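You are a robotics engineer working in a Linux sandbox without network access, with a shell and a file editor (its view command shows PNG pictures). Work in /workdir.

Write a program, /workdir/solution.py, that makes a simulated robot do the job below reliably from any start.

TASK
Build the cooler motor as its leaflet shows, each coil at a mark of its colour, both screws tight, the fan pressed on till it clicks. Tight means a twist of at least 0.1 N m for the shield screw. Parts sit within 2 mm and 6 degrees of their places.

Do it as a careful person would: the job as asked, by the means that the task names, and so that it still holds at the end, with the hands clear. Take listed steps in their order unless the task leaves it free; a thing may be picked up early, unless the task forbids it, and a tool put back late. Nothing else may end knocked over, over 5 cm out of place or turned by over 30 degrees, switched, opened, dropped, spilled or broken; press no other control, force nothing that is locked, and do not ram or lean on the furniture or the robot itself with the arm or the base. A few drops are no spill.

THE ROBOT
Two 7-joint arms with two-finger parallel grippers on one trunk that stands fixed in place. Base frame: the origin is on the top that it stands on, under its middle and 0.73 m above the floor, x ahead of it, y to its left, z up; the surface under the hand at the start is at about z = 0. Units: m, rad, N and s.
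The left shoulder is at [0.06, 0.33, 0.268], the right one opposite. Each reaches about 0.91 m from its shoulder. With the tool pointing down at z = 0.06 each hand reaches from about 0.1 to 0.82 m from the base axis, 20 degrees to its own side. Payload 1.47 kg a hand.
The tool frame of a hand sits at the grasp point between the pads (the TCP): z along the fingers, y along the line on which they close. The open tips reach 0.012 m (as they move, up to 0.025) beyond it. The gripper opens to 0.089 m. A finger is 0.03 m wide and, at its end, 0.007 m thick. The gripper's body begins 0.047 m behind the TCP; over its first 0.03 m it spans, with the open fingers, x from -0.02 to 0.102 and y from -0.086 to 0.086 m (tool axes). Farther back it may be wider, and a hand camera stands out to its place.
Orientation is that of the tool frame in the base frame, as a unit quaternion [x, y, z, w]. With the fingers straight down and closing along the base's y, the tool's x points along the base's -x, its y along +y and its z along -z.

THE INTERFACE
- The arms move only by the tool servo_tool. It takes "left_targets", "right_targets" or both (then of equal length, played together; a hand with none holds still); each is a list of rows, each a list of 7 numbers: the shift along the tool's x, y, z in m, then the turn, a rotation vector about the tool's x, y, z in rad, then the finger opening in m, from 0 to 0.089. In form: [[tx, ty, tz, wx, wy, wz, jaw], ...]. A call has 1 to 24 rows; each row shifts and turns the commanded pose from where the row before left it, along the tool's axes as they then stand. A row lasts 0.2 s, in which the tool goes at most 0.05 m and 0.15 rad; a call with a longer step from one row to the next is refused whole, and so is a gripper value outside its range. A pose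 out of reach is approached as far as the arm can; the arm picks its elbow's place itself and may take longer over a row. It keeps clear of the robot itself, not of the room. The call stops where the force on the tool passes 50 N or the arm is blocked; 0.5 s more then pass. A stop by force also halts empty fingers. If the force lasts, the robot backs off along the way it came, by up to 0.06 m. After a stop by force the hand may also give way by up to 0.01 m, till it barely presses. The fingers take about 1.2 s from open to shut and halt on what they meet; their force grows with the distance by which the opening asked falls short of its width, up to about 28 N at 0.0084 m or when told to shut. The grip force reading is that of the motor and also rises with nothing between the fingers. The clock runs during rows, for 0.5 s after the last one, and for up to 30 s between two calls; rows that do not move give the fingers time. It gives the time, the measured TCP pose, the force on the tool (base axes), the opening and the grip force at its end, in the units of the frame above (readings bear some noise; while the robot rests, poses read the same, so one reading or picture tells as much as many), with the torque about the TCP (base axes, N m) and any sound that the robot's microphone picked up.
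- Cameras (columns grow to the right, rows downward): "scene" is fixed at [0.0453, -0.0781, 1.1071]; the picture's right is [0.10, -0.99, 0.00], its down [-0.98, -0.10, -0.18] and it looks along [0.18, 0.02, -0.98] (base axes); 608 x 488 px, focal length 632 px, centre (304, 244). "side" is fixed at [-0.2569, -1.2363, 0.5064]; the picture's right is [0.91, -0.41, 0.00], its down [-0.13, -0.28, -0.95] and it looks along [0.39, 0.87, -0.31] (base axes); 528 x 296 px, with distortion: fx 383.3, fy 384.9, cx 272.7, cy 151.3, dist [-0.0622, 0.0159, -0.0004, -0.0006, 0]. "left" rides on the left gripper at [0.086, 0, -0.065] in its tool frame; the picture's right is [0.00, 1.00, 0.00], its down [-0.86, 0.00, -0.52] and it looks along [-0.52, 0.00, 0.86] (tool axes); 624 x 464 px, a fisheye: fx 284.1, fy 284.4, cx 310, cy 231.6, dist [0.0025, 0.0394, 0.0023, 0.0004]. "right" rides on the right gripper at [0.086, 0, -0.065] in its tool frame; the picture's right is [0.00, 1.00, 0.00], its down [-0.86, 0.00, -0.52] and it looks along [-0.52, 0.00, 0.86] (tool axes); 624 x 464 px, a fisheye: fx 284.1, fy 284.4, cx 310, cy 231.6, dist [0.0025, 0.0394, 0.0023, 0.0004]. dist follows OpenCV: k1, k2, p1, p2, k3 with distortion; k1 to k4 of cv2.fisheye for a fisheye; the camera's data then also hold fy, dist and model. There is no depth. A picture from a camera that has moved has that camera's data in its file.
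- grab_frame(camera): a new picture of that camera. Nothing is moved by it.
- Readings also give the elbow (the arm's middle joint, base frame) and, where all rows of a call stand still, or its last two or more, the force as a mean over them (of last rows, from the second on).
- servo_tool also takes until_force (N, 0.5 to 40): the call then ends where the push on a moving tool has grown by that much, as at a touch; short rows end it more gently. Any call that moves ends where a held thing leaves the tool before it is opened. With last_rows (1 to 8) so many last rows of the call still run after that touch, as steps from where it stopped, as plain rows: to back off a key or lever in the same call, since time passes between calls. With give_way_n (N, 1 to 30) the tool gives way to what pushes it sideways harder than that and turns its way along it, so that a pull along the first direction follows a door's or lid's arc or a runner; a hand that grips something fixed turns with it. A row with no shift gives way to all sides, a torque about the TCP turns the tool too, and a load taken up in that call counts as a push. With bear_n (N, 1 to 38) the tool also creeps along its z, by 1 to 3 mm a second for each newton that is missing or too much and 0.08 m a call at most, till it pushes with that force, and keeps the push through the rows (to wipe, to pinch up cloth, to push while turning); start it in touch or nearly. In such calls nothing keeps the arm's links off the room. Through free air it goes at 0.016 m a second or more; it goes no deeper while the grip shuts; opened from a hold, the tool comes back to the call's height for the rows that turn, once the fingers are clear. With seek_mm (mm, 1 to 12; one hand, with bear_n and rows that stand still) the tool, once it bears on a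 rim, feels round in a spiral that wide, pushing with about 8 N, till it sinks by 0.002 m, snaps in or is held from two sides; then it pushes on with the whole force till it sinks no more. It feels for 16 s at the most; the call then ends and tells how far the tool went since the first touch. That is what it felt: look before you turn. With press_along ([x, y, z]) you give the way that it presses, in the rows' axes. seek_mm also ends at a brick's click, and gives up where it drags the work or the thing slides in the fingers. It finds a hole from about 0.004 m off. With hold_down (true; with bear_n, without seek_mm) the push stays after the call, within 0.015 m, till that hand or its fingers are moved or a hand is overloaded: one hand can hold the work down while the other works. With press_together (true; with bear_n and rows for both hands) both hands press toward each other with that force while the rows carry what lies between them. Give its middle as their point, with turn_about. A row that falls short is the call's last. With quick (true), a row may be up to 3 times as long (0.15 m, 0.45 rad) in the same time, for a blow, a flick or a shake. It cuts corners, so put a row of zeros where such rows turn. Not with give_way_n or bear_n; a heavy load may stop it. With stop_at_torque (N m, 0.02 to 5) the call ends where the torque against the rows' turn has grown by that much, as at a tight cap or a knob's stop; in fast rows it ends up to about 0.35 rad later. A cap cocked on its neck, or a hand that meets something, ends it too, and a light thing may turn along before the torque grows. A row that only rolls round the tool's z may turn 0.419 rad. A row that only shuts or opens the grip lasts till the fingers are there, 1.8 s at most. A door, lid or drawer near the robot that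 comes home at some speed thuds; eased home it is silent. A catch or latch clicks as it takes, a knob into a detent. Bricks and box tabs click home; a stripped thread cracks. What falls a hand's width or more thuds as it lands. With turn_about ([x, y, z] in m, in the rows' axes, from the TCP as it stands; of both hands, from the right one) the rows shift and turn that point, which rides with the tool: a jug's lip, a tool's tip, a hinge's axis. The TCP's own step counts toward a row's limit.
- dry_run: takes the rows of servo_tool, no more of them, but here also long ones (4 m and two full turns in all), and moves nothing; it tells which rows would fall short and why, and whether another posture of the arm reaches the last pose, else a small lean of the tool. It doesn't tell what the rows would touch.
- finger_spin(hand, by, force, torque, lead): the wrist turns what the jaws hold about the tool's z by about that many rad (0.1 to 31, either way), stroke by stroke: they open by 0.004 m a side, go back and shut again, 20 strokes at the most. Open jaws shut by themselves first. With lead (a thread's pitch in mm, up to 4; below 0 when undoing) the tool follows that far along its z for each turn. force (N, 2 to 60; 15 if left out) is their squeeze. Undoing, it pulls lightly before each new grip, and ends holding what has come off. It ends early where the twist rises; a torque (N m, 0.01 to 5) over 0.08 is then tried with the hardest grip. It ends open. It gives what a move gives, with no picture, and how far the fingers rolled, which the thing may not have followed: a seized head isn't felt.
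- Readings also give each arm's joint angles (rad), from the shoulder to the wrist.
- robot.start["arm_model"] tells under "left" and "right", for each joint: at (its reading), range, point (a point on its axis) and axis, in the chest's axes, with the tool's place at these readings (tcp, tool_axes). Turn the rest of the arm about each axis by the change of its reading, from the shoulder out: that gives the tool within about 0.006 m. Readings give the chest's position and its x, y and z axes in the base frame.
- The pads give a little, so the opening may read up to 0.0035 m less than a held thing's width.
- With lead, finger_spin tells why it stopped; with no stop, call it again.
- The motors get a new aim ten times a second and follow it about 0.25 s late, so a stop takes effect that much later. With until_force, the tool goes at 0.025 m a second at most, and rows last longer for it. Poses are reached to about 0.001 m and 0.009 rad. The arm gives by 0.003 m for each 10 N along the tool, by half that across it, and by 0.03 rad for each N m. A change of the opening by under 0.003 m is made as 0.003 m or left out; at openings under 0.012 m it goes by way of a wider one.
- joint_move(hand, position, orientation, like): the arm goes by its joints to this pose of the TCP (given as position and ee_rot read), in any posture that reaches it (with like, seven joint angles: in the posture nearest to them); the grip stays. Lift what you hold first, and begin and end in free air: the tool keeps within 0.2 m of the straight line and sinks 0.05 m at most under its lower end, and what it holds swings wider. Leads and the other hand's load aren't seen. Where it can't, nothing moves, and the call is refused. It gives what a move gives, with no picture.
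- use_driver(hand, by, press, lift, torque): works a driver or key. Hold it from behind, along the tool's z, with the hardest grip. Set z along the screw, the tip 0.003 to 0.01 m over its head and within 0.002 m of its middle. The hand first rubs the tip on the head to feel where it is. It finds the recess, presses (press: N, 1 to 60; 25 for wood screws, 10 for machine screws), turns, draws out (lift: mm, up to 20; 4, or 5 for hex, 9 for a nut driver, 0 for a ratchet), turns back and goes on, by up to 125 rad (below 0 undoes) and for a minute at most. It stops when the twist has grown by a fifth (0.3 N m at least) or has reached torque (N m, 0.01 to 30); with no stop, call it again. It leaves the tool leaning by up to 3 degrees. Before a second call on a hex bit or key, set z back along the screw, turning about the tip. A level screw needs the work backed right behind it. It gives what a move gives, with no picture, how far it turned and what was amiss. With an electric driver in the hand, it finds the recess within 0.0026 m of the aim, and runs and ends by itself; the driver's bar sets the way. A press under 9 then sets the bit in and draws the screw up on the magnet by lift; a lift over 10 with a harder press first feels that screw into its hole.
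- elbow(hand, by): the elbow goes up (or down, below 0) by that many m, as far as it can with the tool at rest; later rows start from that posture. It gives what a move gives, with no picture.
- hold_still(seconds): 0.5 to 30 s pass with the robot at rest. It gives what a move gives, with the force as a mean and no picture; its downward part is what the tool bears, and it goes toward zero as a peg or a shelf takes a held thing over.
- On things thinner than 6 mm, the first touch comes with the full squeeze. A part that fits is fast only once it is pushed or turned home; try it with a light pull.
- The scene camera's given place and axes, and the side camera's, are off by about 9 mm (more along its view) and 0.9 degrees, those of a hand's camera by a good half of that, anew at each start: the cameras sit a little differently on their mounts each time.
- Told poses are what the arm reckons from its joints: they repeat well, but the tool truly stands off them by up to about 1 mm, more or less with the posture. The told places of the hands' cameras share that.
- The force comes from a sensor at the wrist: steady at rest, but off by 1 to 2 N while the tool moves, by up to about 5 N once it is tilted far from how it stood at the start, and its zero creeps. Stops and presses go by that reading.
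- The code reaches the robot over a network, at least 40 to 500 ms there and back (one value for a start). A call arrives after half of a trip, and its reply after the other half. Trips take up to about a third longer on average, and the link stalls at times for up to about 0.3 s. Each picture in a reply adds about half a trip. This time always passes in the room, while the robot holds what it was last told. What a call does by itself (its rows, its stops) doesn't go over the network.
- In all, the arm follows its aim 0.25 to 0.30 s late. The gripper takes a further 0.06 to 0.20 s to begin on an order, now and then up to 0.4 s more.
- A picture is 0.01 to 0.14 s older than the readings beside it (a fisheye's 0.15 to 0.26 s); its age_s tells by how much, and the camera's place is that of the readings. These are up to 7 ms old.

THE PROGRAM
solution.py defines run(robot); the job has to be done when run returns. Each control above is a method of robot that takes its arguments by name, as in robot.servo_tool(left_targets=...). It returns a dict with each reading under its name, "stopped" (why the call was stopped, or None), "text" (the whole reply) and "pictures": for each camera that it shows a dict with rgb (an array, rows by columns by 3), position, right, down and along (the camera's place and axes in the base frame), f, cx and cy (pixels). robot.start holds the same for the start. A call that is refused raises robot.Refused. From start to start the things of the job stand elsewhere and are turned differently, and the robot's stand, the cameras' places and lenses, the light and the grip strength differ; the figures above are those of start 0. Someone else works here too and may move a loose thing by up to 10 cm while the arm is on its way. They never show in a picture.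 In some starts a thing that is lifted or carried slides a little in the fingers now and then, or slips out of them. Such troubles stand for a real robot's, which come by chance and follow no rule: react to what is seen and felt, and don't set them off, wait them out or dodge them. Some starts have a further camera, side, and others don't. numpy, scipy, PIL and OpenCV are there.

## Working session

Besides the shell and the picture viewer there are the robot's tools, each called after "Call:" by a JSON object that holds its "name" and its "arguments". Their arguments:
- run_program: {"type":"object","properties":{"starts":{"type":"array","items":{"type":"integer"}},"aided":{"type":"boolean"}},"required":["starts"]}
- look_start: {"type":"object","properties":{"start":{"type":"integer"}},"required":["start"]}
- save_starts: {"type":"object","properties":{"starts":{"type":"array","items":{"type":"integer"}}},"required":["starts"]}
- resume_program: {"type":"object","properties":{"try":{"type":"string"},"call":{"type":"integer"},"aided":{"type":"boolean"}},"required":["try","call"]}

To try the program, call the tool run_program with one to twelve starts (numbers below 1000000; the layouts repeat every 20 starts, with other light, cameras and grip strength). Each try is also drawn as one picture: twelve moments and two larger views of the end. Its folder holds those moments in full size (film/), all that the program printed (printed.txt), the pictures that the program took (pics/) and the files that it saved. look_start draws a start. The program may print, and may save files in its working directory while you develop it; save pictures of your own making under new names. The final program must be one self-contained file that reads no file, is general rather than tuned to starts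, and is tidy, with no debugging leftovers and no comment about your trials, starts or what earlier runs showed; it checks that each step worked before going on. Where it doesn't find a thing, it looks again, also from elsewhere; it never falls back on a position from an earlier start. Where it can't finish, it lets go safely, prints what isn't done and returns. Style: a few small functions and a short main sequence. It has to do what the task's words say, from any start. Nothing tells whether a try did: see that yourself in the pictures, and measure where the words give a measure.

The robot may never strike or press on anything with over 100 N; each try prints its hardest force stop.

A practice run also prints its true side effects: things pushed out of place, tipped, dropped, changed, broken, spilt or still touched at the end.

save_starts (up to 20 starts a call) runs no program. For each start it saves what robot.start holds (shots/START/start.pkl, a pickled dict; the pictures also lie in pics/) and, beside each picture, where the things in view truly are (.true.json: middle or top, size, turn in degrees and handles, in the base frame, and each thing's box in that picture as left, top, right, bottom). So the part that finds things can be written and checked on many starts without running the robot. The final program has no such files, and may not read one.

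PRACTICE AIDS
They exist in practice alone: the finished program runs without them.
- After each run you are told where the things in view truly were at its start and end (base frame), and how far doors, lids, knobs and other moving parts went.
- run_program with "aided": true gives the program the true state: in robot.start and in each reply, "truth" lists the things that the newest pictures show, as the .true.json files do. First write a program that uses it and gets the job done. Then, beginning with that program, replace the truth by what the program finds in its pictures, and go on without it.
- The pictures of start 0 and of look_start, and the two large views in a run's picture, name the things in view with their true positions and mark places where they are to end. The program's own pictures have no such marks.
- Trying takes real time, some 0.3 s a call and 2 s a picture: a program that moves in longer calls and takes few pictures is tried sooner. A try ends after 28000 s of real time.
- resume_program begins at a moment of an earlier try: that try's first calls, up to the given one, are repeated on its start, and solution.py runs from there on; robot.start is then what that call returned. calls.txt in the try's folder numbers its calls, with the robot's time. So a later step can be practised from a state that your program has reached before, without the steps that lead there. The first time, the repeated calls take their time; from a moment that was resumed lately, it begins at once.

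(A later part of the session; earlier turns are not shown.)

View /workdir/v/a.jpg

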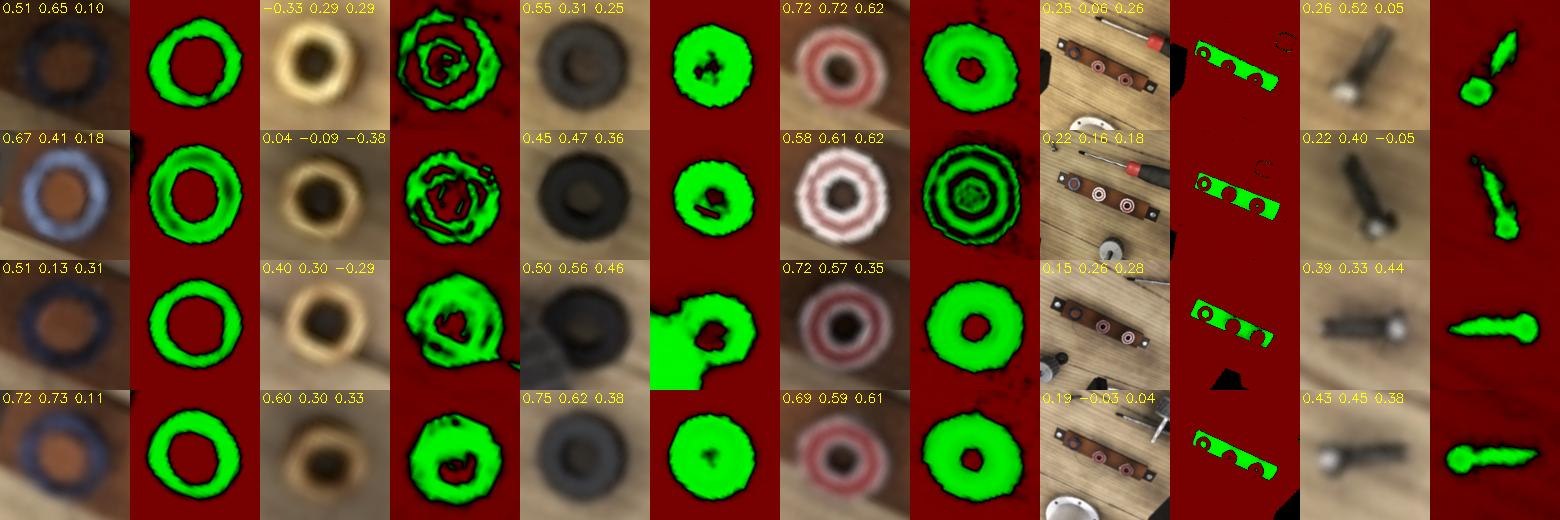

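```bash
cd /workdir; ls; cat build.sh; wc -l src/*.py
```

```text
build.sh
cam.py
dev.py
e1.py
e10.py
e11.py
e12.py
e2.py
e3.py
e4.py
e5.py
e6.py
e7.py
e8.py
e9.py
lib.py
mont.py
off.pkl
pics
pm.py
runs
shots
solution.py
src
start0
t1.py
t10.py
t11.py
t12.py
t13.py
t14.py
t2.py
t3.py
t4.py
t5.py
t6.py
t7.py
t8.py
t9.py
tints.pkl
tl.py
v
x_collect.py
xlib.py
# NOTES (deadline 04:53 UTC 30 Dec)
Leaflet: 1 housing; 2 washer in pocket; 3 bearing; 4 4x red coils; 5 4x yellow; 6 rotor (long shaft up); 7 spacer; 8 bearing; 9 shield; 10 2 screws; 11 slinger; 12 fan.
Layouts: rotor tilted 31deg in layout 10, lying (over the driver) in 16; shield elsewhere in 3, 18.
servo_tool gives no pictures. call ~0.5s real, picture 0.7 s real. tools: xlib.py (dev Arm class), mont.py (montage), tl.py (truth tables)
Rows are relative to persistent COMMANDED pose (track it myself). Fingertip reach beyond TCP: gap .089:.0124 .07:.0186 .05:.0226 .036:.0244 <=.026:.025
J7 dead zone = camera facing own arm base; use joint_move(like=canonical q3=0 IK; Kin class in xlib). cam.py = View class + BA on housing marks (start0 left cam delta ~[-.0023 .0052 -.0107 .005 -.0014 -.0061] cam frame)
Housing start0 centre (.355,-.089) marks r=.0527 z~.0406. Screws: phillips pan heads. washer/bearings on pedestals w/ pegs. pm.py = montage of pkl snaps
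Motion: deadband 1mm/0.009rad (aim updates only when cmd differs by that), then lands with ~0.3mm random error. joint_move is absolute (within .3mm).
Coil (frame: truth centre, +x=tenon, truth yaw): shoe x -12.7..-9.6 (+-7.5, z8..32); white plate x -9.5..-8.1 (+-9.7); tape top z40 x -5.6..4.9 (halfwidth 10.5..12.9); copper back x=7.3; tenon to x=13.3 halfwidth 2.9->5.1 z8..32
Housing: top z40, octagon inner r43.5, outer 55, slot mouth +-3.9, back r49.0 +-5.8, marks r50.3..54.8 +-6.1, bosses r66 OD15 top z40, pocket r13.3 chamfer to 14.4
WORKED (aided): washer: tips z13, grip, touch floor (z10) over pocket, open -> seats at z5..7. coil: radial grip tips z33 offset -1mm (gap reads .0165), TCP at r=.0341, lower to TCP z .075, open to .024 -> falls to z10..50 (centre r=.035).
Housing is LOOSE (slides at ~9N). Canonical posture can't reach r<~0.2 from own base (q4 limit), max r~0.72.
#!/bin/sh
cd /workdir; cat src/[a-y]_*.py > lib.py
  168 src/a_geometry.py
  111 src/b_things.py
  252 src/c_vision.py
   72 src/d_bench.py
  124 src/e_arm.py
  727 total
```

```bash
cd /workdir; cat src/a_geometry.py src/b_things.py
```

```text
"""Builds the cooler motor of the leaflet with two arms and their hand cameras."""
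import itertools
from dataclasses import dataclass, field
from functools import lru_cache

import cv2
import numpy as np
from scipy.optimize import least_squares
from scipy.spatial import ConvexHull
from scipy.spatial.transform import Rotation

MM = 0.001


# ---------------------------------------------------------------- poses (4 x 4) and solids

def pose(axes=np.eye(3), place=(0, 0, 0)):
    matrix = np.eye(4)
    matrix[:3, :3], matrix[:3, 3] = axes, place
    return matrix


def shift(x=0.0, y=0.0, z=0.0):
    return pose(place=(x, y, z))


def turn(axis, degrees):
    return pose(Rotation.from_euler(axis, degrees, degrees=True).as_matrix())


def inverse(at):
    return pose(at[:3, :3].T, -at[:3, :3].T @ at[:3, 3])


def carried(at, points):
    return np.asarray(points) @ at[:3, :3].T + at[:3, 3]


def nudged(at, step):
    """The pose moved by step[:3] and turned about its own origin by step[3:], in base axes."""
    return pose(Rotation.from_rotvec(step[3:]).as_matrix() @ at[:3, :3], at[:3, 3] + step[:3])


def step_between(start, end):
    return np.r_[end[:3, 3] - start[:3, 3], Rotation.from_matrix(end[:3, :3] @ start[:3, :3].T).as_rotvec()]


def length(vector):
    return float(np.linalg.norm(vector))


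def unit(vector):
    return vector / np.linalg.norm(vector, axis=-1, keepdims=True)


def heading(vector):
    return float(np.degrees(np.arctan2(vector[1], vector[0])))


def apart(first, second):
    """The level distance between two poses."""
    return length(first[:2, 3] - second[:2, 3])


class Solid:
    """A convex body of one colour, from its corners in mm."""

    def __init__(self, corners, colour, smooth=False):
        self.corners, self.colour, self.smooth = np.array(corners, float) * MM, colour, smooth
        planes = np.unique(ConvexHull(self.corners).equations.round(6), axis=0).astype(np.float32)
        self.normals, self.offsets = planes[:, :3], planes[:, 3]
        self.centre = self.corners.mean(0)
        self.radius = np.linalg.norm(self.corners - self.centre, axis=1).max()
        axis = np.abs(self.normals).argmax(1)
        self.sides = 2 * axis + (self.normals[np.arange(len(axis)), axis] > 0)
        if smooth:
            self.sides[axis < 2] = 0

    def placed(self, at):
        return Solid(carried(at, self.corners) / MM, self.colour, self.smooth)


def rod(colour, z, radius, top_radius=None, x=0.0, y=0.0):
    """An upright cylinder or cone."""
    count = 16 if radius < 10 else 24 if radius < 30 else 48
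    angles = np.arange(count) * 2 * np.pi / count
    return Solid([(x + r * np.cos(a), y + r * np.sin(a), height) for a in angles
                  for r, height in zip((radius, top_radius or radius), z)], colour, smooth=True)


def slab(colour, x, y, z, far_y=None):
    """A box, whose width may change along x."""
    return Solid([(a, b, c) for a, ys in zip(x, (y, far_y or y)) for b in ys for c in z], colour)


def prism(colour, outline, z):
    return Solid([(x, y, height) for x, y in outline for height in z], colour)


def both(half):
    return -half, half


def cast(solids, at, eye, rays):
    """For each unit ray: the distance to the first face met, and that face's number (-1 for none)."""
    eye, rays = carried(inverse(at), eye), (rays @ at[:3, :3]).astype(np.float32)
    depth, face = np.full(len(rays), np.inf, np.float32), np.full(len(rays), -1)
    for solid, number in zip(solids, np.cumsum([0] + [len(solid.sides) for solid in solids])):
        towards = (solid.centre - eye).astype(np.float32)
        near = np.flatnonzero(towards @ towards - (rays @ towards) ** 2 < solid.radius ** 2)
        slope = solid.normals @ rays[near].T
        reach = -(solid.offsets + solid.normals @ eye.astype(np.float32))[:, None] / (slope + 1e-12)
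        entering = np.where(slope < 0, reach, -np.inf)
        first = entering.max(0)
        hit = (first > 0) & (first < np.where(slope > 0, reach, np.inf).min(0)) & (first < depth[near])
        depth[near[hit]] = first[hit]
        face[near[hit]] = number + entering[:, hit].argmax(0)
    return depth, face


def clearance(solids, at, points, enough=0.03):
    """How far the points keep off the solids, up to `enough`; below 0 where one is inside."""
    points, least = carried(inverse(at), points), enough
    for solid in solids:
        near = points[np.linalg.norm(points - solid.centre, axis=1) < solid.radius + least]
        if len(near):
            least = min(least, float((near @ solid.normals.T + solid.offsets).max(1).min()))
    return least


def skin(solids, spacing):
    """Points all over the solids' surfaces."""
    points = []
    for solid in solids:
        for a, b, c in solid.corners[ConvexHull(solid.corners).simplices]:
            count = int(max(length(b - a), length(c - a), length(c - b)) / spacing) + 2
            u, v = np.mgrid[:count, :count].reshape(2, -1, 1) / (count - 1)
            points.append((a + u * (b - a) + v * (c - a))[(u + v)[:, 0] < 1.001])
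    points = np.concatenate(points)
    return points[np.unique((points / spacing * 1.5).round(), axis=0, return_index=True)[1]]


def finger_reach(gap):
    """How far the fingertips stand beyond the TCP at this opening."""
    return float(np.interp(gap, [0.026, 0.036, 0.05, 0.07, 0.089], [0.025, 0.0244, 0.0226, 0.0186, 0.0124]))


@lru_cache(maxsize=None)
def gripper(gap_mm):
    """The gripper in its tool frame: two tips, two fingers, two links, body, box, wrist, camera."""
    half, tip = gap_mm / 2, finger_reach(gap_mm * MM) / MM
    sides = (1, -1)
    return ([slab("tool", both(15), (s * half, s * (half + 7)), (tip - 11, tip)) for s in sides]
            + [slab("tool", both(15), (s * half, s * (half + 12.5)), (tip - 47, tip - 11)) for s in sides]
            + [Solid([(x, s * y, z) for x in both(13) for y, z in (
                (half + 2, tip - 40), (half + 22, tip - 33), (50 + 0.38 * gap_mm, -42),
                (50 + 0.38 * gap_mm, -68), (8, -68))], "tool") for s in sides]
            + [Solid([(s * x, y, z) for s in sides for y in both(52)
                      for x, z in ((22, -47), (35, -62), (35, -155))], "tool"),
               slab("tool", (-52, -30), both(18), (-112, -75)),
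               rod("tool", (-250, -155), 46),
               slab("tool", (30, 108), both(18), (-110, -47))])


@lru_cache(maxsize=None)
def gripper_skin(gap_mm):
    solids = gripper(gap_mm)
    return np.concatenate([skin(solids[:4], 0.004), skin(solids[4:], 0.012)])


# ---------------------------------------------------------------- the things of the job (sizes in mm)

@dataclass(eq=False)
class Kind:
    """A shape about its own middle, the ways it can rest (a tilt, and turns to try), its telltale colour
    and the size of the spot that has it, and how many of it there are."""
    name: str
    solids: list
    stances: list
    key: str = "any"
    spot: float = 8
    count: int = 1

    def __post_init__(self):
        self.corners = np.concatenate([solid.corners for solid in self.solids])
        self.radius = np.linalg.norm(self.corners, axis=1).max()
        self.normals = np.concatenate([solid.normals for solid in self.solids])
        faces = [(solid.colour, side) for solid in self.solids for side in solid.sides]
        self.colours = np.array([colour for colour, _ in faces] + ["none"])
        self.regions = np.array([faces.index(face) for face in faces] + [-1])

    def foot(self, at):
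        return carried(at, self.corners)[:, 2].min()

    def resting(self, at, floor=0.0):
        """The pose, lowered or raised till the shape stands on a floor of that height."""
        return shift(z=floor - self.foot(at)) @ at

    def poses(self, place, floor=0.0):
        return [self.resting(shift(*place) @ turn("z", angle) @ tilt, floor)
                for tilt, angles in self.stances for angle in angles]


def ring(colour, radius, half, bore, bore_colour="hole"):
    return [rod(colour, both(half), radius), rod(bore_colour, both(half + 0.02), bore)]


def coil(tape):
    return [slab("iron", (-12.7, -9.6), both(7.5), both(12)),
            slab("white", (-9.5, -8.1), both(9.7), both(17.5)),
            slab("copper", (-8.1, 7.3), both(9.4), both(18.8), both(12.4)),
            slab(tape, (-5.6, 4.9), both(10.5), both(20), both(12.9)),
            slab("iron", (7.3, 13.3), both(2.9), both(12), both(5.1))]


def around(solid, angles):
    return [solid.placed(turn("z", angle)) for angle in angles]


def turns(step, span=360):
    return range(0, span, step)


UPRIGHT, LYING = np.eye(4), turn("y", 90)
ROUND = [(UPRIGHT, [0]), (LYING, turns(20, 180))]
COIL_STANCES = [(UPRIGHT, turns(15)), (turn("x", 90) @ turn("z", -12.9), turns(15)), (turn("y", -90), turns(15, 180))]
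MARK_RADIUS, MARK_HEIGHT, LUG_RADIUS = 0.0527, 0.0422, 0.066

WASHER = Kind("washer", ring("blue", 13, 1, 7.7, "any"), ROUND[:1], "blue")
BEARING = Kind("bearing", [rod("steel", both(4), 13), rod("seal", both(4.01), 11), rod("steel", both(4.02), 6.8),
                           rod("hole", both(4.03), 5.2)], ROUND, "seal", 7, 2)
RED_COIL = Kind("red coil", coil("red"), COIL_STANCES, "red", 8, 4)
YELLOW_COIL = Kind("yellow coil", coil("yellow"), COIL_STANCES, "yellow", 8, 4)
ROTOR = Kind("rotor", [rod("grey", (-34.2, -5.2), 22), rod("steel", (-42.2, 26.8), 5), rod("steel", (26.8, 42.2), 4)],
             [(UPRIGHT, [0]), (turn("y", 28), turns(20)), (LYING, turns(15))], "grey", 12)
SPACER = Kind("spacer", ring("brass", 8, 4.5, 5.2), ROUND, "brass", 5)
SHIELD = Kind("shield", [rod("teal", (-13, 0), 56), rod("teal", (0, 5), 56, 19), rod("teal", (5, 13), 19),
                         rod("hole", (13, 13.02), 6)]
              + [solid for y in both(66) for solid in (rod("teal", (-13, -5), 7.5, y=y),
                                                       rod("any", (-5, -4.98), 3.4, y=y))]
              + [slab("teal", both(5), both(66), (-13, -5.05))], [(UPRIGHT, turns(6, 180))], "teal", 30)
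SCREW = Kind("screw", [rod("screw", (8, 12), 5.5), rod("screw", (-12, 8), 3)],
             [(turn("y", 81), turns(20)), (turn("y", 180), [0])], "screw", 5, 2)
SLINGER = Kind("slinger", ring("black", 13, 3, 4, "any"), ROUND, "black")
FAN = Kind("fan", [rod("cream", both(10), 12), rod("any", both(10.02), 4.2)]
           + around(prism("cream", [(x, s * y) for x, y in ((11, 4.5), (33, 12), (42, 6.5)) for s in (1, -1)], (-6, -3)),
                    turns(60)),
           [(UPRIGHT, turns(10, 60))], "cream", 20)
DRIVER = Kind("driver", [rod("red", (-102, -96), 10, 14.5), rod("red", (-96, -85), 14.5, 16), rod("black", (-85, -50), 16),
                         rod("black", (-50, -23), 16, 12.5), rod("red", (-23, 0), 12.5), rod("any", (0, 99), 3),
                         rod("any", (99, 102), 3, 0.8)],
              [(turn("y", 93.7), turns(6))], "black", 12)
HOUSING = Kind("housing", [rod("teal", (-21, -11), 55)] + [rod("teal", both(21), 7.5, y=y) for y in both(66)]
               + [solid for s in (1, -1) for solid in around(prism("stator", [
                   (43.5, s * 3.9), (43.5, s * 18), (50.8, s * 21), (53.1, s * 14.4), (54.5, s * 7.7)], (-11, 21)), turns(45))]
               + around(slab("stator", (49, 54.8), both(7.7), (-11, 21)), turns(45))
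               + around(slab("red", (50.3, 54.8), both(6.1), (21, 21.2)), turns(90))
               + around(slab("yellow", (50.3, 54.8), both(6.1), (21, 21.2)), (45, 135, 225, 315)),
               [(UPRIGHT, turns(6, 180))], "teal", 25)
BLOCK = Kind("block", [slab("brown", both(25), both(75), both(7.5)), slab("any", both(11), both(97), (-7.5, -3))],
             [(UPRIGHT, turns(6, 180))], "brown", 25)
RAIL = Kind("rail", [slab("brown", both(17.5), both(85), both(4)), slab("any", both(11), both(107), (-4, 0.5))],
            [(UPRIGHT, turns(6, 180))], "brown", 25)
LEAFLET = Kind("leaflet", [Solid([(x, y, z) for y in both(210) for x, z in ((-97, -132), (97, -132), (58, 133))],
                                 "card")], [(UPRIGHT, range(-40, 41, 4))], "card", 80)
POST = Kind("post", [rod("any", (0, 45), 52), slab("any", (-40, 62), both(30), (45, 125)), rod("any", (125, 600), 22)], [])
COLUMN = Kind("arm's column", [rod("any", (0, 12), 65), rod("any", (12, 300), 50)], [])


@dataclass(eq=False)
class Thing:
    kind: Kind
    at: np.ndarray
    score: float = 0.0
    fitted: bool = False

    @property
    def place(self):
        return self.at[:3, 3]
```

```bash
cd /workdir; cat src/c_vision.py src/d_bench.py
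```

```text
# ---------------------------------------------------------------- seeing

class View:
    """A picture of a hand's fisheye camera; `offset` is how the camera truly sits on its mount."""

    def __init__(self, picture, tool, gap, offset):
        self.picture, self.tool, self.gap, self.offset = picture, tool, gap, offset
        self.told = told_pose(picture)
        self.rgb = picture["rgb"].astype(np.float32)
        self.focal, self.middle = np.array([picture["f"], picture["fy"]]), np.array([picture["cx"], picture["cy"]])
        rows, columns = self.rgb.shape[:2]
        rays = self.rays(np.dstack(np.meshgrid(np.arange(columns), np.arange(rows)))[::2, ::2]).reshape(-1, 3)
        free = cast(gripper(round(gap / MM))[:-1], tool, self.eye, rays)[1] < 0
        free &= rays @ self.camera[:3, 2] > np.cos(LENS_ANGLE)
        small = self.rgb[::2, ::2]
        self.free = cv2.resize(cv2.erode(free.reshape(small.shape[:2]).astype(np.uint8), np.ones((5, 5))),
                               (columns, rows), interpolation=cv2.INTER_NEAREST)
        self.wood = wood_colour(small.reshape(-1, 3)[free & (rays[:, 2] < -0.4)])
        self.tint = tints(self.rgb, self.wood)
        self.votes = lru_cache(maxsize=None)(lambda colour: votes(self.tint, colour) * self.free)

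    @property
    def camera(self):
        return self.told @ nudged(np.eye(4), self.offset)

    @property
    def eye(self):
        return self.camera[:3, 3]

    def _bent(self, angle):
        return angle * np.polyval([*self.picture["dist"][::-1], 1], angle ** 2)

    def project(self, points):
        local = carried(inverse(self.camera), points)
        side = np.hypot(local[..., 0], local[..., 1]) + 1e-12
        scale = self._bent(np.arctan2(side, local[..., 2])) / side
        return self.middle + self.focal * local[..., :2] * scale[..., None]

    def rays(self, pixels):
        flat = (pixels - self.middle) / self.focal
        side, angles = np.linalg.norm(flat, axis=-1, keepdims=True) + 1e-12, np.linspace(0, 1.6, 400)
        angle = np.interp(side, self._bent(angles), angles)
        return np.concatenate([flat / side * np.sin(angle), np.cos(angle)], -1) @ self.camera[:3, :3].T

    def pixels(self, points):
        """Where rows of points appear, in the form that `picked` takes."""
        return self.project(points).astype(np.float32)

    def shows(self, points):
        """Whether the gripper and the picture's rim leave these points visible."""
        return picked(self.free, self.pixels(np.atleast_2d(points)[None]))[0] > 0


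def picked(image, pixels):
    return cv2.remap(image, pixels, None, cv2.INTER_LINEAR)


LENS_ANGLE = 1.08


def told_pose(picture):
    axes = np.array([picture["right"], picture["down"], picture["along"]]).T
    return pose(Rotation.from_matrix(axes).as_matrix(), picture["position"])


def tints(rgb, wood):
    """Colours as compared with the bench's wood: redness, blueness and brightness, all as logarithms."""
    logs = np.log(np.maximum(rgb, 0) / wood + 0.06)
    return np.stack([logs[..., 0] - logs[..., 1], logs[..., 2] - logs[..., 1], logs.mean(-1)], -1)


TINTS = {  # the mean of the three, and their spread
    "wood": (0.01, 0.0, -0.15, 0.035, 0.035, 0.45), "red": (0.9, 0.12, -0.55, 0.3, 0.12, 0.45),
    "yellow": (0.0, -0.75, 0.0, 0.12, 0.25, 0.4), "copper": (0.35, -0.25, -0.7, 0.3, 0.35, 0.55),
    "white": (-0.05, 0.14, 0.2, 0.08, 0.09, 0.35), "iron": (-0.04, 0.16, -0.7, 0.07, 0.09, 0.35),
    "black": (-0.08, 0.18, -1.0, 0.06, 0.08, 0.3), "hole": (0.0, 0.0, -1.4, 0.3, 0.3, 0.5),
    "blue": (-0.07, 0.45, -0.75, 0.13, 0.09, 0.35), "seal": (0.45, 0.21, -0.3, 0.25, 0.07, 0.4),
    "steel": (-0.06, 0.23, 0.2, 0.1, 0.07, 0.45), "grey": (-0.13, 0.22, 0.0, 0.04, 0.06, 0.35),
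    "brass": (0.1, -0.22, -0.15, 0.06, 0.1, 0.4), "teal": (-0.54, 0.15, -0.4, 0.13, 0.06, 0.45),
    "screw": (-0.06, 0.14, -0.6, 0.06, 0.08, 0.5), "cream": (-0.12, 0.17, 0.45, 0.04, 0.05, 0.22),
    "brown": (0.3, -0.16, -0.55, 0.06, 0.07, 0.3), "stator": (-0.14, 0.24, -0.3, 0.06, 0.05, 0.35),
    "card": (-0.14, 0.21, 0.5, 0.05, 0.06, 0.35)}
STRONG = ("red", "yellow", "teal", "brown")  # these keep their hue on upright faces; the others mirror the bench


def votes(tint, colour):
    """From -1 to 1: how much more these tints look like that colour than like the bench or anything else."""
    def likelihood(name):
        mean, spread = np.float32(TINTS[name]).reshape(2, 3)
        return -0.5 * (((tint - mean) / spread) ** 2).sum(-1) - np.log(spread).sum()
    return np.tanh((likelihood(colour) - np.logaddexp(likelihood("wood"), 0.0)) / 3)


def wood_colour(colours):
    """The bench's colour, from pixels of which many show it."""
    red, green, blue = colours.T
    wood = (red > 0.95 * green) & (red < 1.7 * green) & (blue < 0.9 * red) & (blue > 0.45 * green) & (green > 45)
    return np.median(colours[wood] if wood.sum() > 200 else colours, axis=0) + 1e-3


class Patch:
    """A square part of a view, as a pinhole camera would see it that looks straight at a point."""

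    def __init__(self, view, centre, radius, size):
        self.eye, self.size = view.eye, size
        along = unit(centre - self.eye)
        right = unit(np.cross(along, view.camera[:3, :3] @ (0.4, 0.9, 0)))
        self.axes = np.array([right, np.cross(along, right), along])
        self.focal = size / 2 * length(centre - self.eye) / radius
        self.rays = self.ray(np.dstack(np.meshgrid(np.arange(size), np.arange(size))))
        pixels = view.pixels(self.eye + self.rays)
        self.rgb, self.free = picked(view.rgb, pixels), picked(view.free, pixels) > 0
        self.wood = view.wood
        self.blur = max(0.6, 0.9 * self.focal / view.focal[0])

    def ray(self, pixels):
        flat = (np.asarray(pixels) - (self.size - 1) / 2) / self.focal
        return unit(flat @ self.axes[:2] + self.axes[2])

    def draw(self, solids, at):
        depth, face = cast(solids, at, self.eye, self.rays.reshape(-1, 3))
        return depth.reshape(self.free.shape), face.reshape(self.free.shape)

    def nearest(self, things):
        """The distance, pixel by pixel, to the nearest of these things."""
        depths = [self.draw(thing.kind.solids, thing.at)[0] for thing in things]
        return np.min([np.full(self.free.shape, np.inf)] + depths, axis=0)


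def blurred(image, sigma):
    return cv2.GaussianBlur(image.astype(np.float32), (0, 0), sigma)


def outline_terms(patch, kind, at, hidden, softness):
    """Least-squares terms that pull the borders of the drawn faces onto those of the picture."""
    depth, face = patch.draw(kind.solids, at)
    face, depth = kind.regions[face], np.minimum(depth, 9)
    free = patch.free & ~(hidden < np.where(face < 0, length(at[:3, 3] - patch.eye), depth))
    image = np.sqrt(np.maximum(patch.rgb, 0) / patch.wood)
    sigma = np.hypot(patch.blur, softness)
    drawn, slopes = np.zeros_like(image), np.zeros((2, *image.shape), np.float32)
    for number in np.unique(face):
        soft = blurred(face == number, sigma)
        weight = ((face == number) * free * blurred(face == number, patch.blur) ** 6)[..., None]
        local = blurred(np.dstack([image * weight, weight]), 3 * patch.blur + softness)
        mean = (image * weight).sum((0, 1)) / (weight.sum() + 1e-9)
        colour = (local[..., :3] + 1e-4 * mean) / (local[..., 3:] + 1e-4)
        drawn += soft[..., None] * colour
        slopes += np.array(np.gradient(soft))[::-1, ..., None] * colour
    error = (blurred(image, softness) if softness else image) - drawn
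    width = np.ones((2 * int(2 * sigma) + 1,) * 2, np.uint8)
    depth = cv2.erode(depth, width)
    used = (depth < 9) & (cv2.erode(free.astype(np.uint8), width) > 0) & (np.abs(slopes).sum((0, 3)) > 0.005)
    seen = patch.rays[used] * depth[used, None]
    local = seen @ patch.axes.T
    flow = patch.focal / local[:, 2, None, None] * (patch.axes[:2] - (local[:, :2] / local[:, 2:])[..., None] * patch.axes[2])
    flow = np.concatenate([flow, np.cross((seen + patch.eye - at[:3, 3])[:, None], flow)], -1)
    jacobian = -np.einsum("dnc,ndk->nck", slopes[:, used], flow)
    weight = 1 / (0.003 + (error[used] ** 2).sum(1)) / (4 * sigma ** 2)
    return (np.einsum("n,nck,ncl->kl", weight, jacobian, jacobian),
            np.einsum("n,nck,nc->k", weight, jacobian, error[used]))


def refine(kind, at, views, freedom, hiding=(), axes=np.eye(3)):
    """The pose at which the shape best fits the views. `freedom` is the expected error along and about
    `axes` (mm, degrees); `hiding` are things that may stand in the way."""
    spread = np.kron(np.eye(2), axes) * np.r_[np.array(freedom[:3]) * MM, np.radians(freedom[3:])]
    size = int(np.clip(2 * kind.radius / 0.0005, 80, 220))
    patches = [Patch(view, at[:3, 3], 1.1 * kind.radius + 0.005, size) for view in views]
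    hidden, total = [patch.nearest(hiding) for patch in patches], np.zeros(6)
    for softness in (2.5, 2.5, 1.5, 1.5, 0.7, 0, 0, 0):
        terms = [outline_terms(patch, kind, nudged(at, spread @ total), depth, softness)
                 for patch, depth in zip(patches, hidden)]
        normal, pull = (sum(column) for column in zip(*terms))
        total += 1.3 * np.linalg.solve(spread.T @ normal @ spread + np.eye(6), spread.T @ pull - total)
    return nudged(at, spread @ total)


class Judge:
    """Scores poses of a shape near one place by the colours that a view has there."""

    def __init__(self, kind, view, place, hiding):
        self.kind, self.view = kind, view
        self.patch = Patch(view, place, 1.2 * kind.radius + 0.003, 40)
        self.hidden = self.patch.nearest(hiding)

    def tally(self, at, shifts):
        """For each shift of the pose: the votes for it and the number of points asked."""
        kind, view, patch = self.kind, self.view, self.patch
        depth, face = patch.draw(kind.solids, at)
        upward = np.r_[kind.normals @ at[2, :3] > 0.35, False]
        colours = np.where(upward | np.isin(kind.colours, STRONG), kind.colours, "any")[face]
        depth = cv2.erode(np.minimum(depth, 9), np.ones((5, 5))) * (face < 0) + np.minimum(depth, 9) * (face >= 0)
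        colours[face < 0] = "rim"
        asked = (depth < 9) & (depth < self.hidden + 0.001) & (colours != "any")
        total, count = np.zeros(len(shifts)), np.zeros(len(shifts))
        if not asked.any():
            return total, count
        pixels = view.pixels(patch.eye + patch.rays[asked] * depth[asked, None] + shifts[:, None])
        for colour in set(colours[asked]):
            these = np.ascontiguousarray(pixels[:, colours[asked] == colour])
            if colour == "rim":
                total -= 0.5 * np.maximum(picked(view.votes(kind.key), these), 0).sum(1)
            else:
                total += picked(view.votes(colour), these).sum(1)
                count += picked(view.free, these).sum(1)
        return total, count


def level_shifts(reach, count):
    return np.array([(x, y, 0) for x in np.linspace(-reach, reach, count) for y in np.linspace(-reach, reach, count)])


def likeness(kind, at, views, hiding=()):
    """From -1 to 1: how well the views agree that the shape is there; 0 if they hardly show it."""
    total, count = np.sum([Judge(kind, view, at[:3, 3], hiding).tally(at, np.zeros((1, 3))) for view in views], 0)
    return float(total[0] / (count[0] + 10))


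def best_poses(kind, poses, views, reach, hiding=(), keep=1):
    """Of these poses, each moved level by up to `reach`, those that the views vote most for."""
    def ranked(candidates, shifts):
        judges = [Judge(kind, view, candidates[0][:3, 3], hiding) for view in views]
        totals = [sum(judge.tally(at, shifts)[0] for judge in judges) for at in candidates]
        return [(total.max(), shift(*shifts[total.argmax()]) @ at) for total, at in zip(totals, candidates)]

    step = min(0.2 * kind.radius, 0.8 * kind.spot * MM)
    rough = sorted(ranked(poses, level_shifts(reach, 2 * int(reach / step) + 3)), key=lambda pair: -pair[0])
    fine = [ranked([at], level_shifts(step, 7))[0] for _, at in rough[:8]]
    return [at for _, at in sorted(fine, key=lambda pair: -pair[0])[:keep]]


def hints(kind, views, area, hiding):
    """Places within the area (x from, to; y from, to) that have the kind's telltale colour, best first."""
    spacing = max(0.002, kind.spot * MM / 5)
    height = 0.5 * kind.poses((0, 0, 0))[0][2, 3] + 0.006
    x, y = np.meshgrid(np.arange(*area[0], spacing), np.arange(*area[1], spacing))
    points = np.dstack([x, y, np.full(x.shape, height)])
    total, weights = np.zeros(x.shape), np.full(x.shape, 1e-6)
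    for view in views:
        pixels, distance = view.pixels(points), np.linalg.norm(points - view.eye, axis=2)
        weight = picked(view.free, pixels) * (0.3 / distance) ** 6
        for thing in hiding:
            weight *= cast(thing.kind.solids, thing.at, view.eye, unit(points - view.eye).reshape(-1, 3))[1].reshape(x.shape) < 0
        total += weight * np.maximum(picked(view.votes(kind.key), pixels), 0)
        weights += weight
    sigma = kind.spot * MM / spacing
    spots = blurred(total / weights, sigma) - 0.7 * blurred(total / weights, 2.5 * sigma)
    peaks = (spots == cv2.dilate(spots, np.ones((5, 5)))) & (spots > 0.04)
    return points[peaks][np.argsort(-spots[peaks])]


# ---------------------------------------------------------------- what is known of the bench

KINDS = (LEAFLET, HOUSING, SHIELD, BLOCK, RAIL, DRIVER, FAN, RED_COIL, YELLOW_COIL, ROTOR, BEARING, WASHER, SPACER,
         SLINGER, SCREW)
SURE = 0.25  # the likeness from which a thing counts as seen
PEDESTAL = 0.014


def nearest_views(views, place, count):
    shown = [view for view in views if view.shows(place)[0]]
    return sorted(shown, key=lambda view: length(view.eye - place) ** 2 / (view.eye[2] - place[2]))[:count]


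class Bench:
    def __init__(self, bases):
        self.robot = [Thing(POST, np.eye(4))] + [Thing(COLUMN, shift(*base)) for base in bases]
        self.things = []

    def of(self, kind):
        return [thing for thing in self.things if thing.kind is kind]

    def near(self, place, reach, but=None):
        return [thing for thing in self.robot + self.things
                if thing is not but and length(thing.place[:2] - place[:2]) < thing.kind.radius + reach]

    def floor(self, kind, place):
        """The height on which a thing of that kind would rest there."""
        if kind.radius > 0.03:
            return 0.0
        under = [(0.2 - cast(thing.kind.solids, thing.at, np.r_[place[:2], 0.2], np.array([[0, 0, -1.0]]))[0][0], thing.kind)
                 for thing in self.near(place, 0) if thing.fitted or thing.kind in (RAIL, BLOCK, HOUSING)]
        height, support = max(under + [(0.0, None)], key=lambda pair: pair[0])
        return PEDESTAL if support is RAIL and kind in (WASHER, BEARING) else height

    def locate(self, kind, views, place, reach, but=None):
        """The likeliest thing of that kind near a place, or None where no view shows the place."""
        views = nearest_views(views, place, 3)
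        if not views:
            return None
        hiding = self.near(place, 0.08, but)
        found = []
        for at in best_poses(kind, kind.poses(place, self.floor(kind, place)), views[:2], reach, hiding, keep=2):
            if likeness(kind, at, views[:2], hiding) > 0.3 * SURE:
                at = refine(kind, at, views[:2], (4, 4, 0.1, 0.01, 0.01, 10), hiding)
                found.append(Thing(kind, at, likeness(kind, at, views, hiding)))
        return max(found, key=lambda thing: thing.score, default=None)

    def taken(self, kind, place, others):
        """Whether one of these things, and not one that could carry this kind, is at that place."""
        return any(clearance(thing.kind.solids, thing.at, place[None]) < 0.001
                   or length(thing.place - place) < 0.5 * min(kind.radius, thing.kind.radius)
                   for thing in others if thing.kind.key not in ("teal", "brown") or thing.kind.key == kind.key)

    def search(self, kinds, views, area):
        """Adds what the views show of the things that are not yet known."""
        for kind in kinds:
            missing = kind.count - len(self.of(kind))
            if not missing:
                continue
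            places = [place for place in hints(kind, views, area, self.robot + self.of(LEAFLET))
                      if not self.taken(kind, place, self.robot + self.things)]
            reach = 0.075 if kind is DRIVER else 0.5 * kind.radius
            found = [self.locate(kind, views, place, reach) for place in places[:missing + 3]]
            if DEBUG: print(kind.name, len(places), [(*t.place[:2].round(3).tolist(), round(t.score, 2)) if t else None for t in found])
            for thing in sorted(filter(None, found), key=lambda thing: -thing.score):
                if thing.score > SURE and len(self.of(kind)) < kind.count and not self.taken(kind, thing.place, self.things):
                    self.things.append(thing)


DEBUG = True
```

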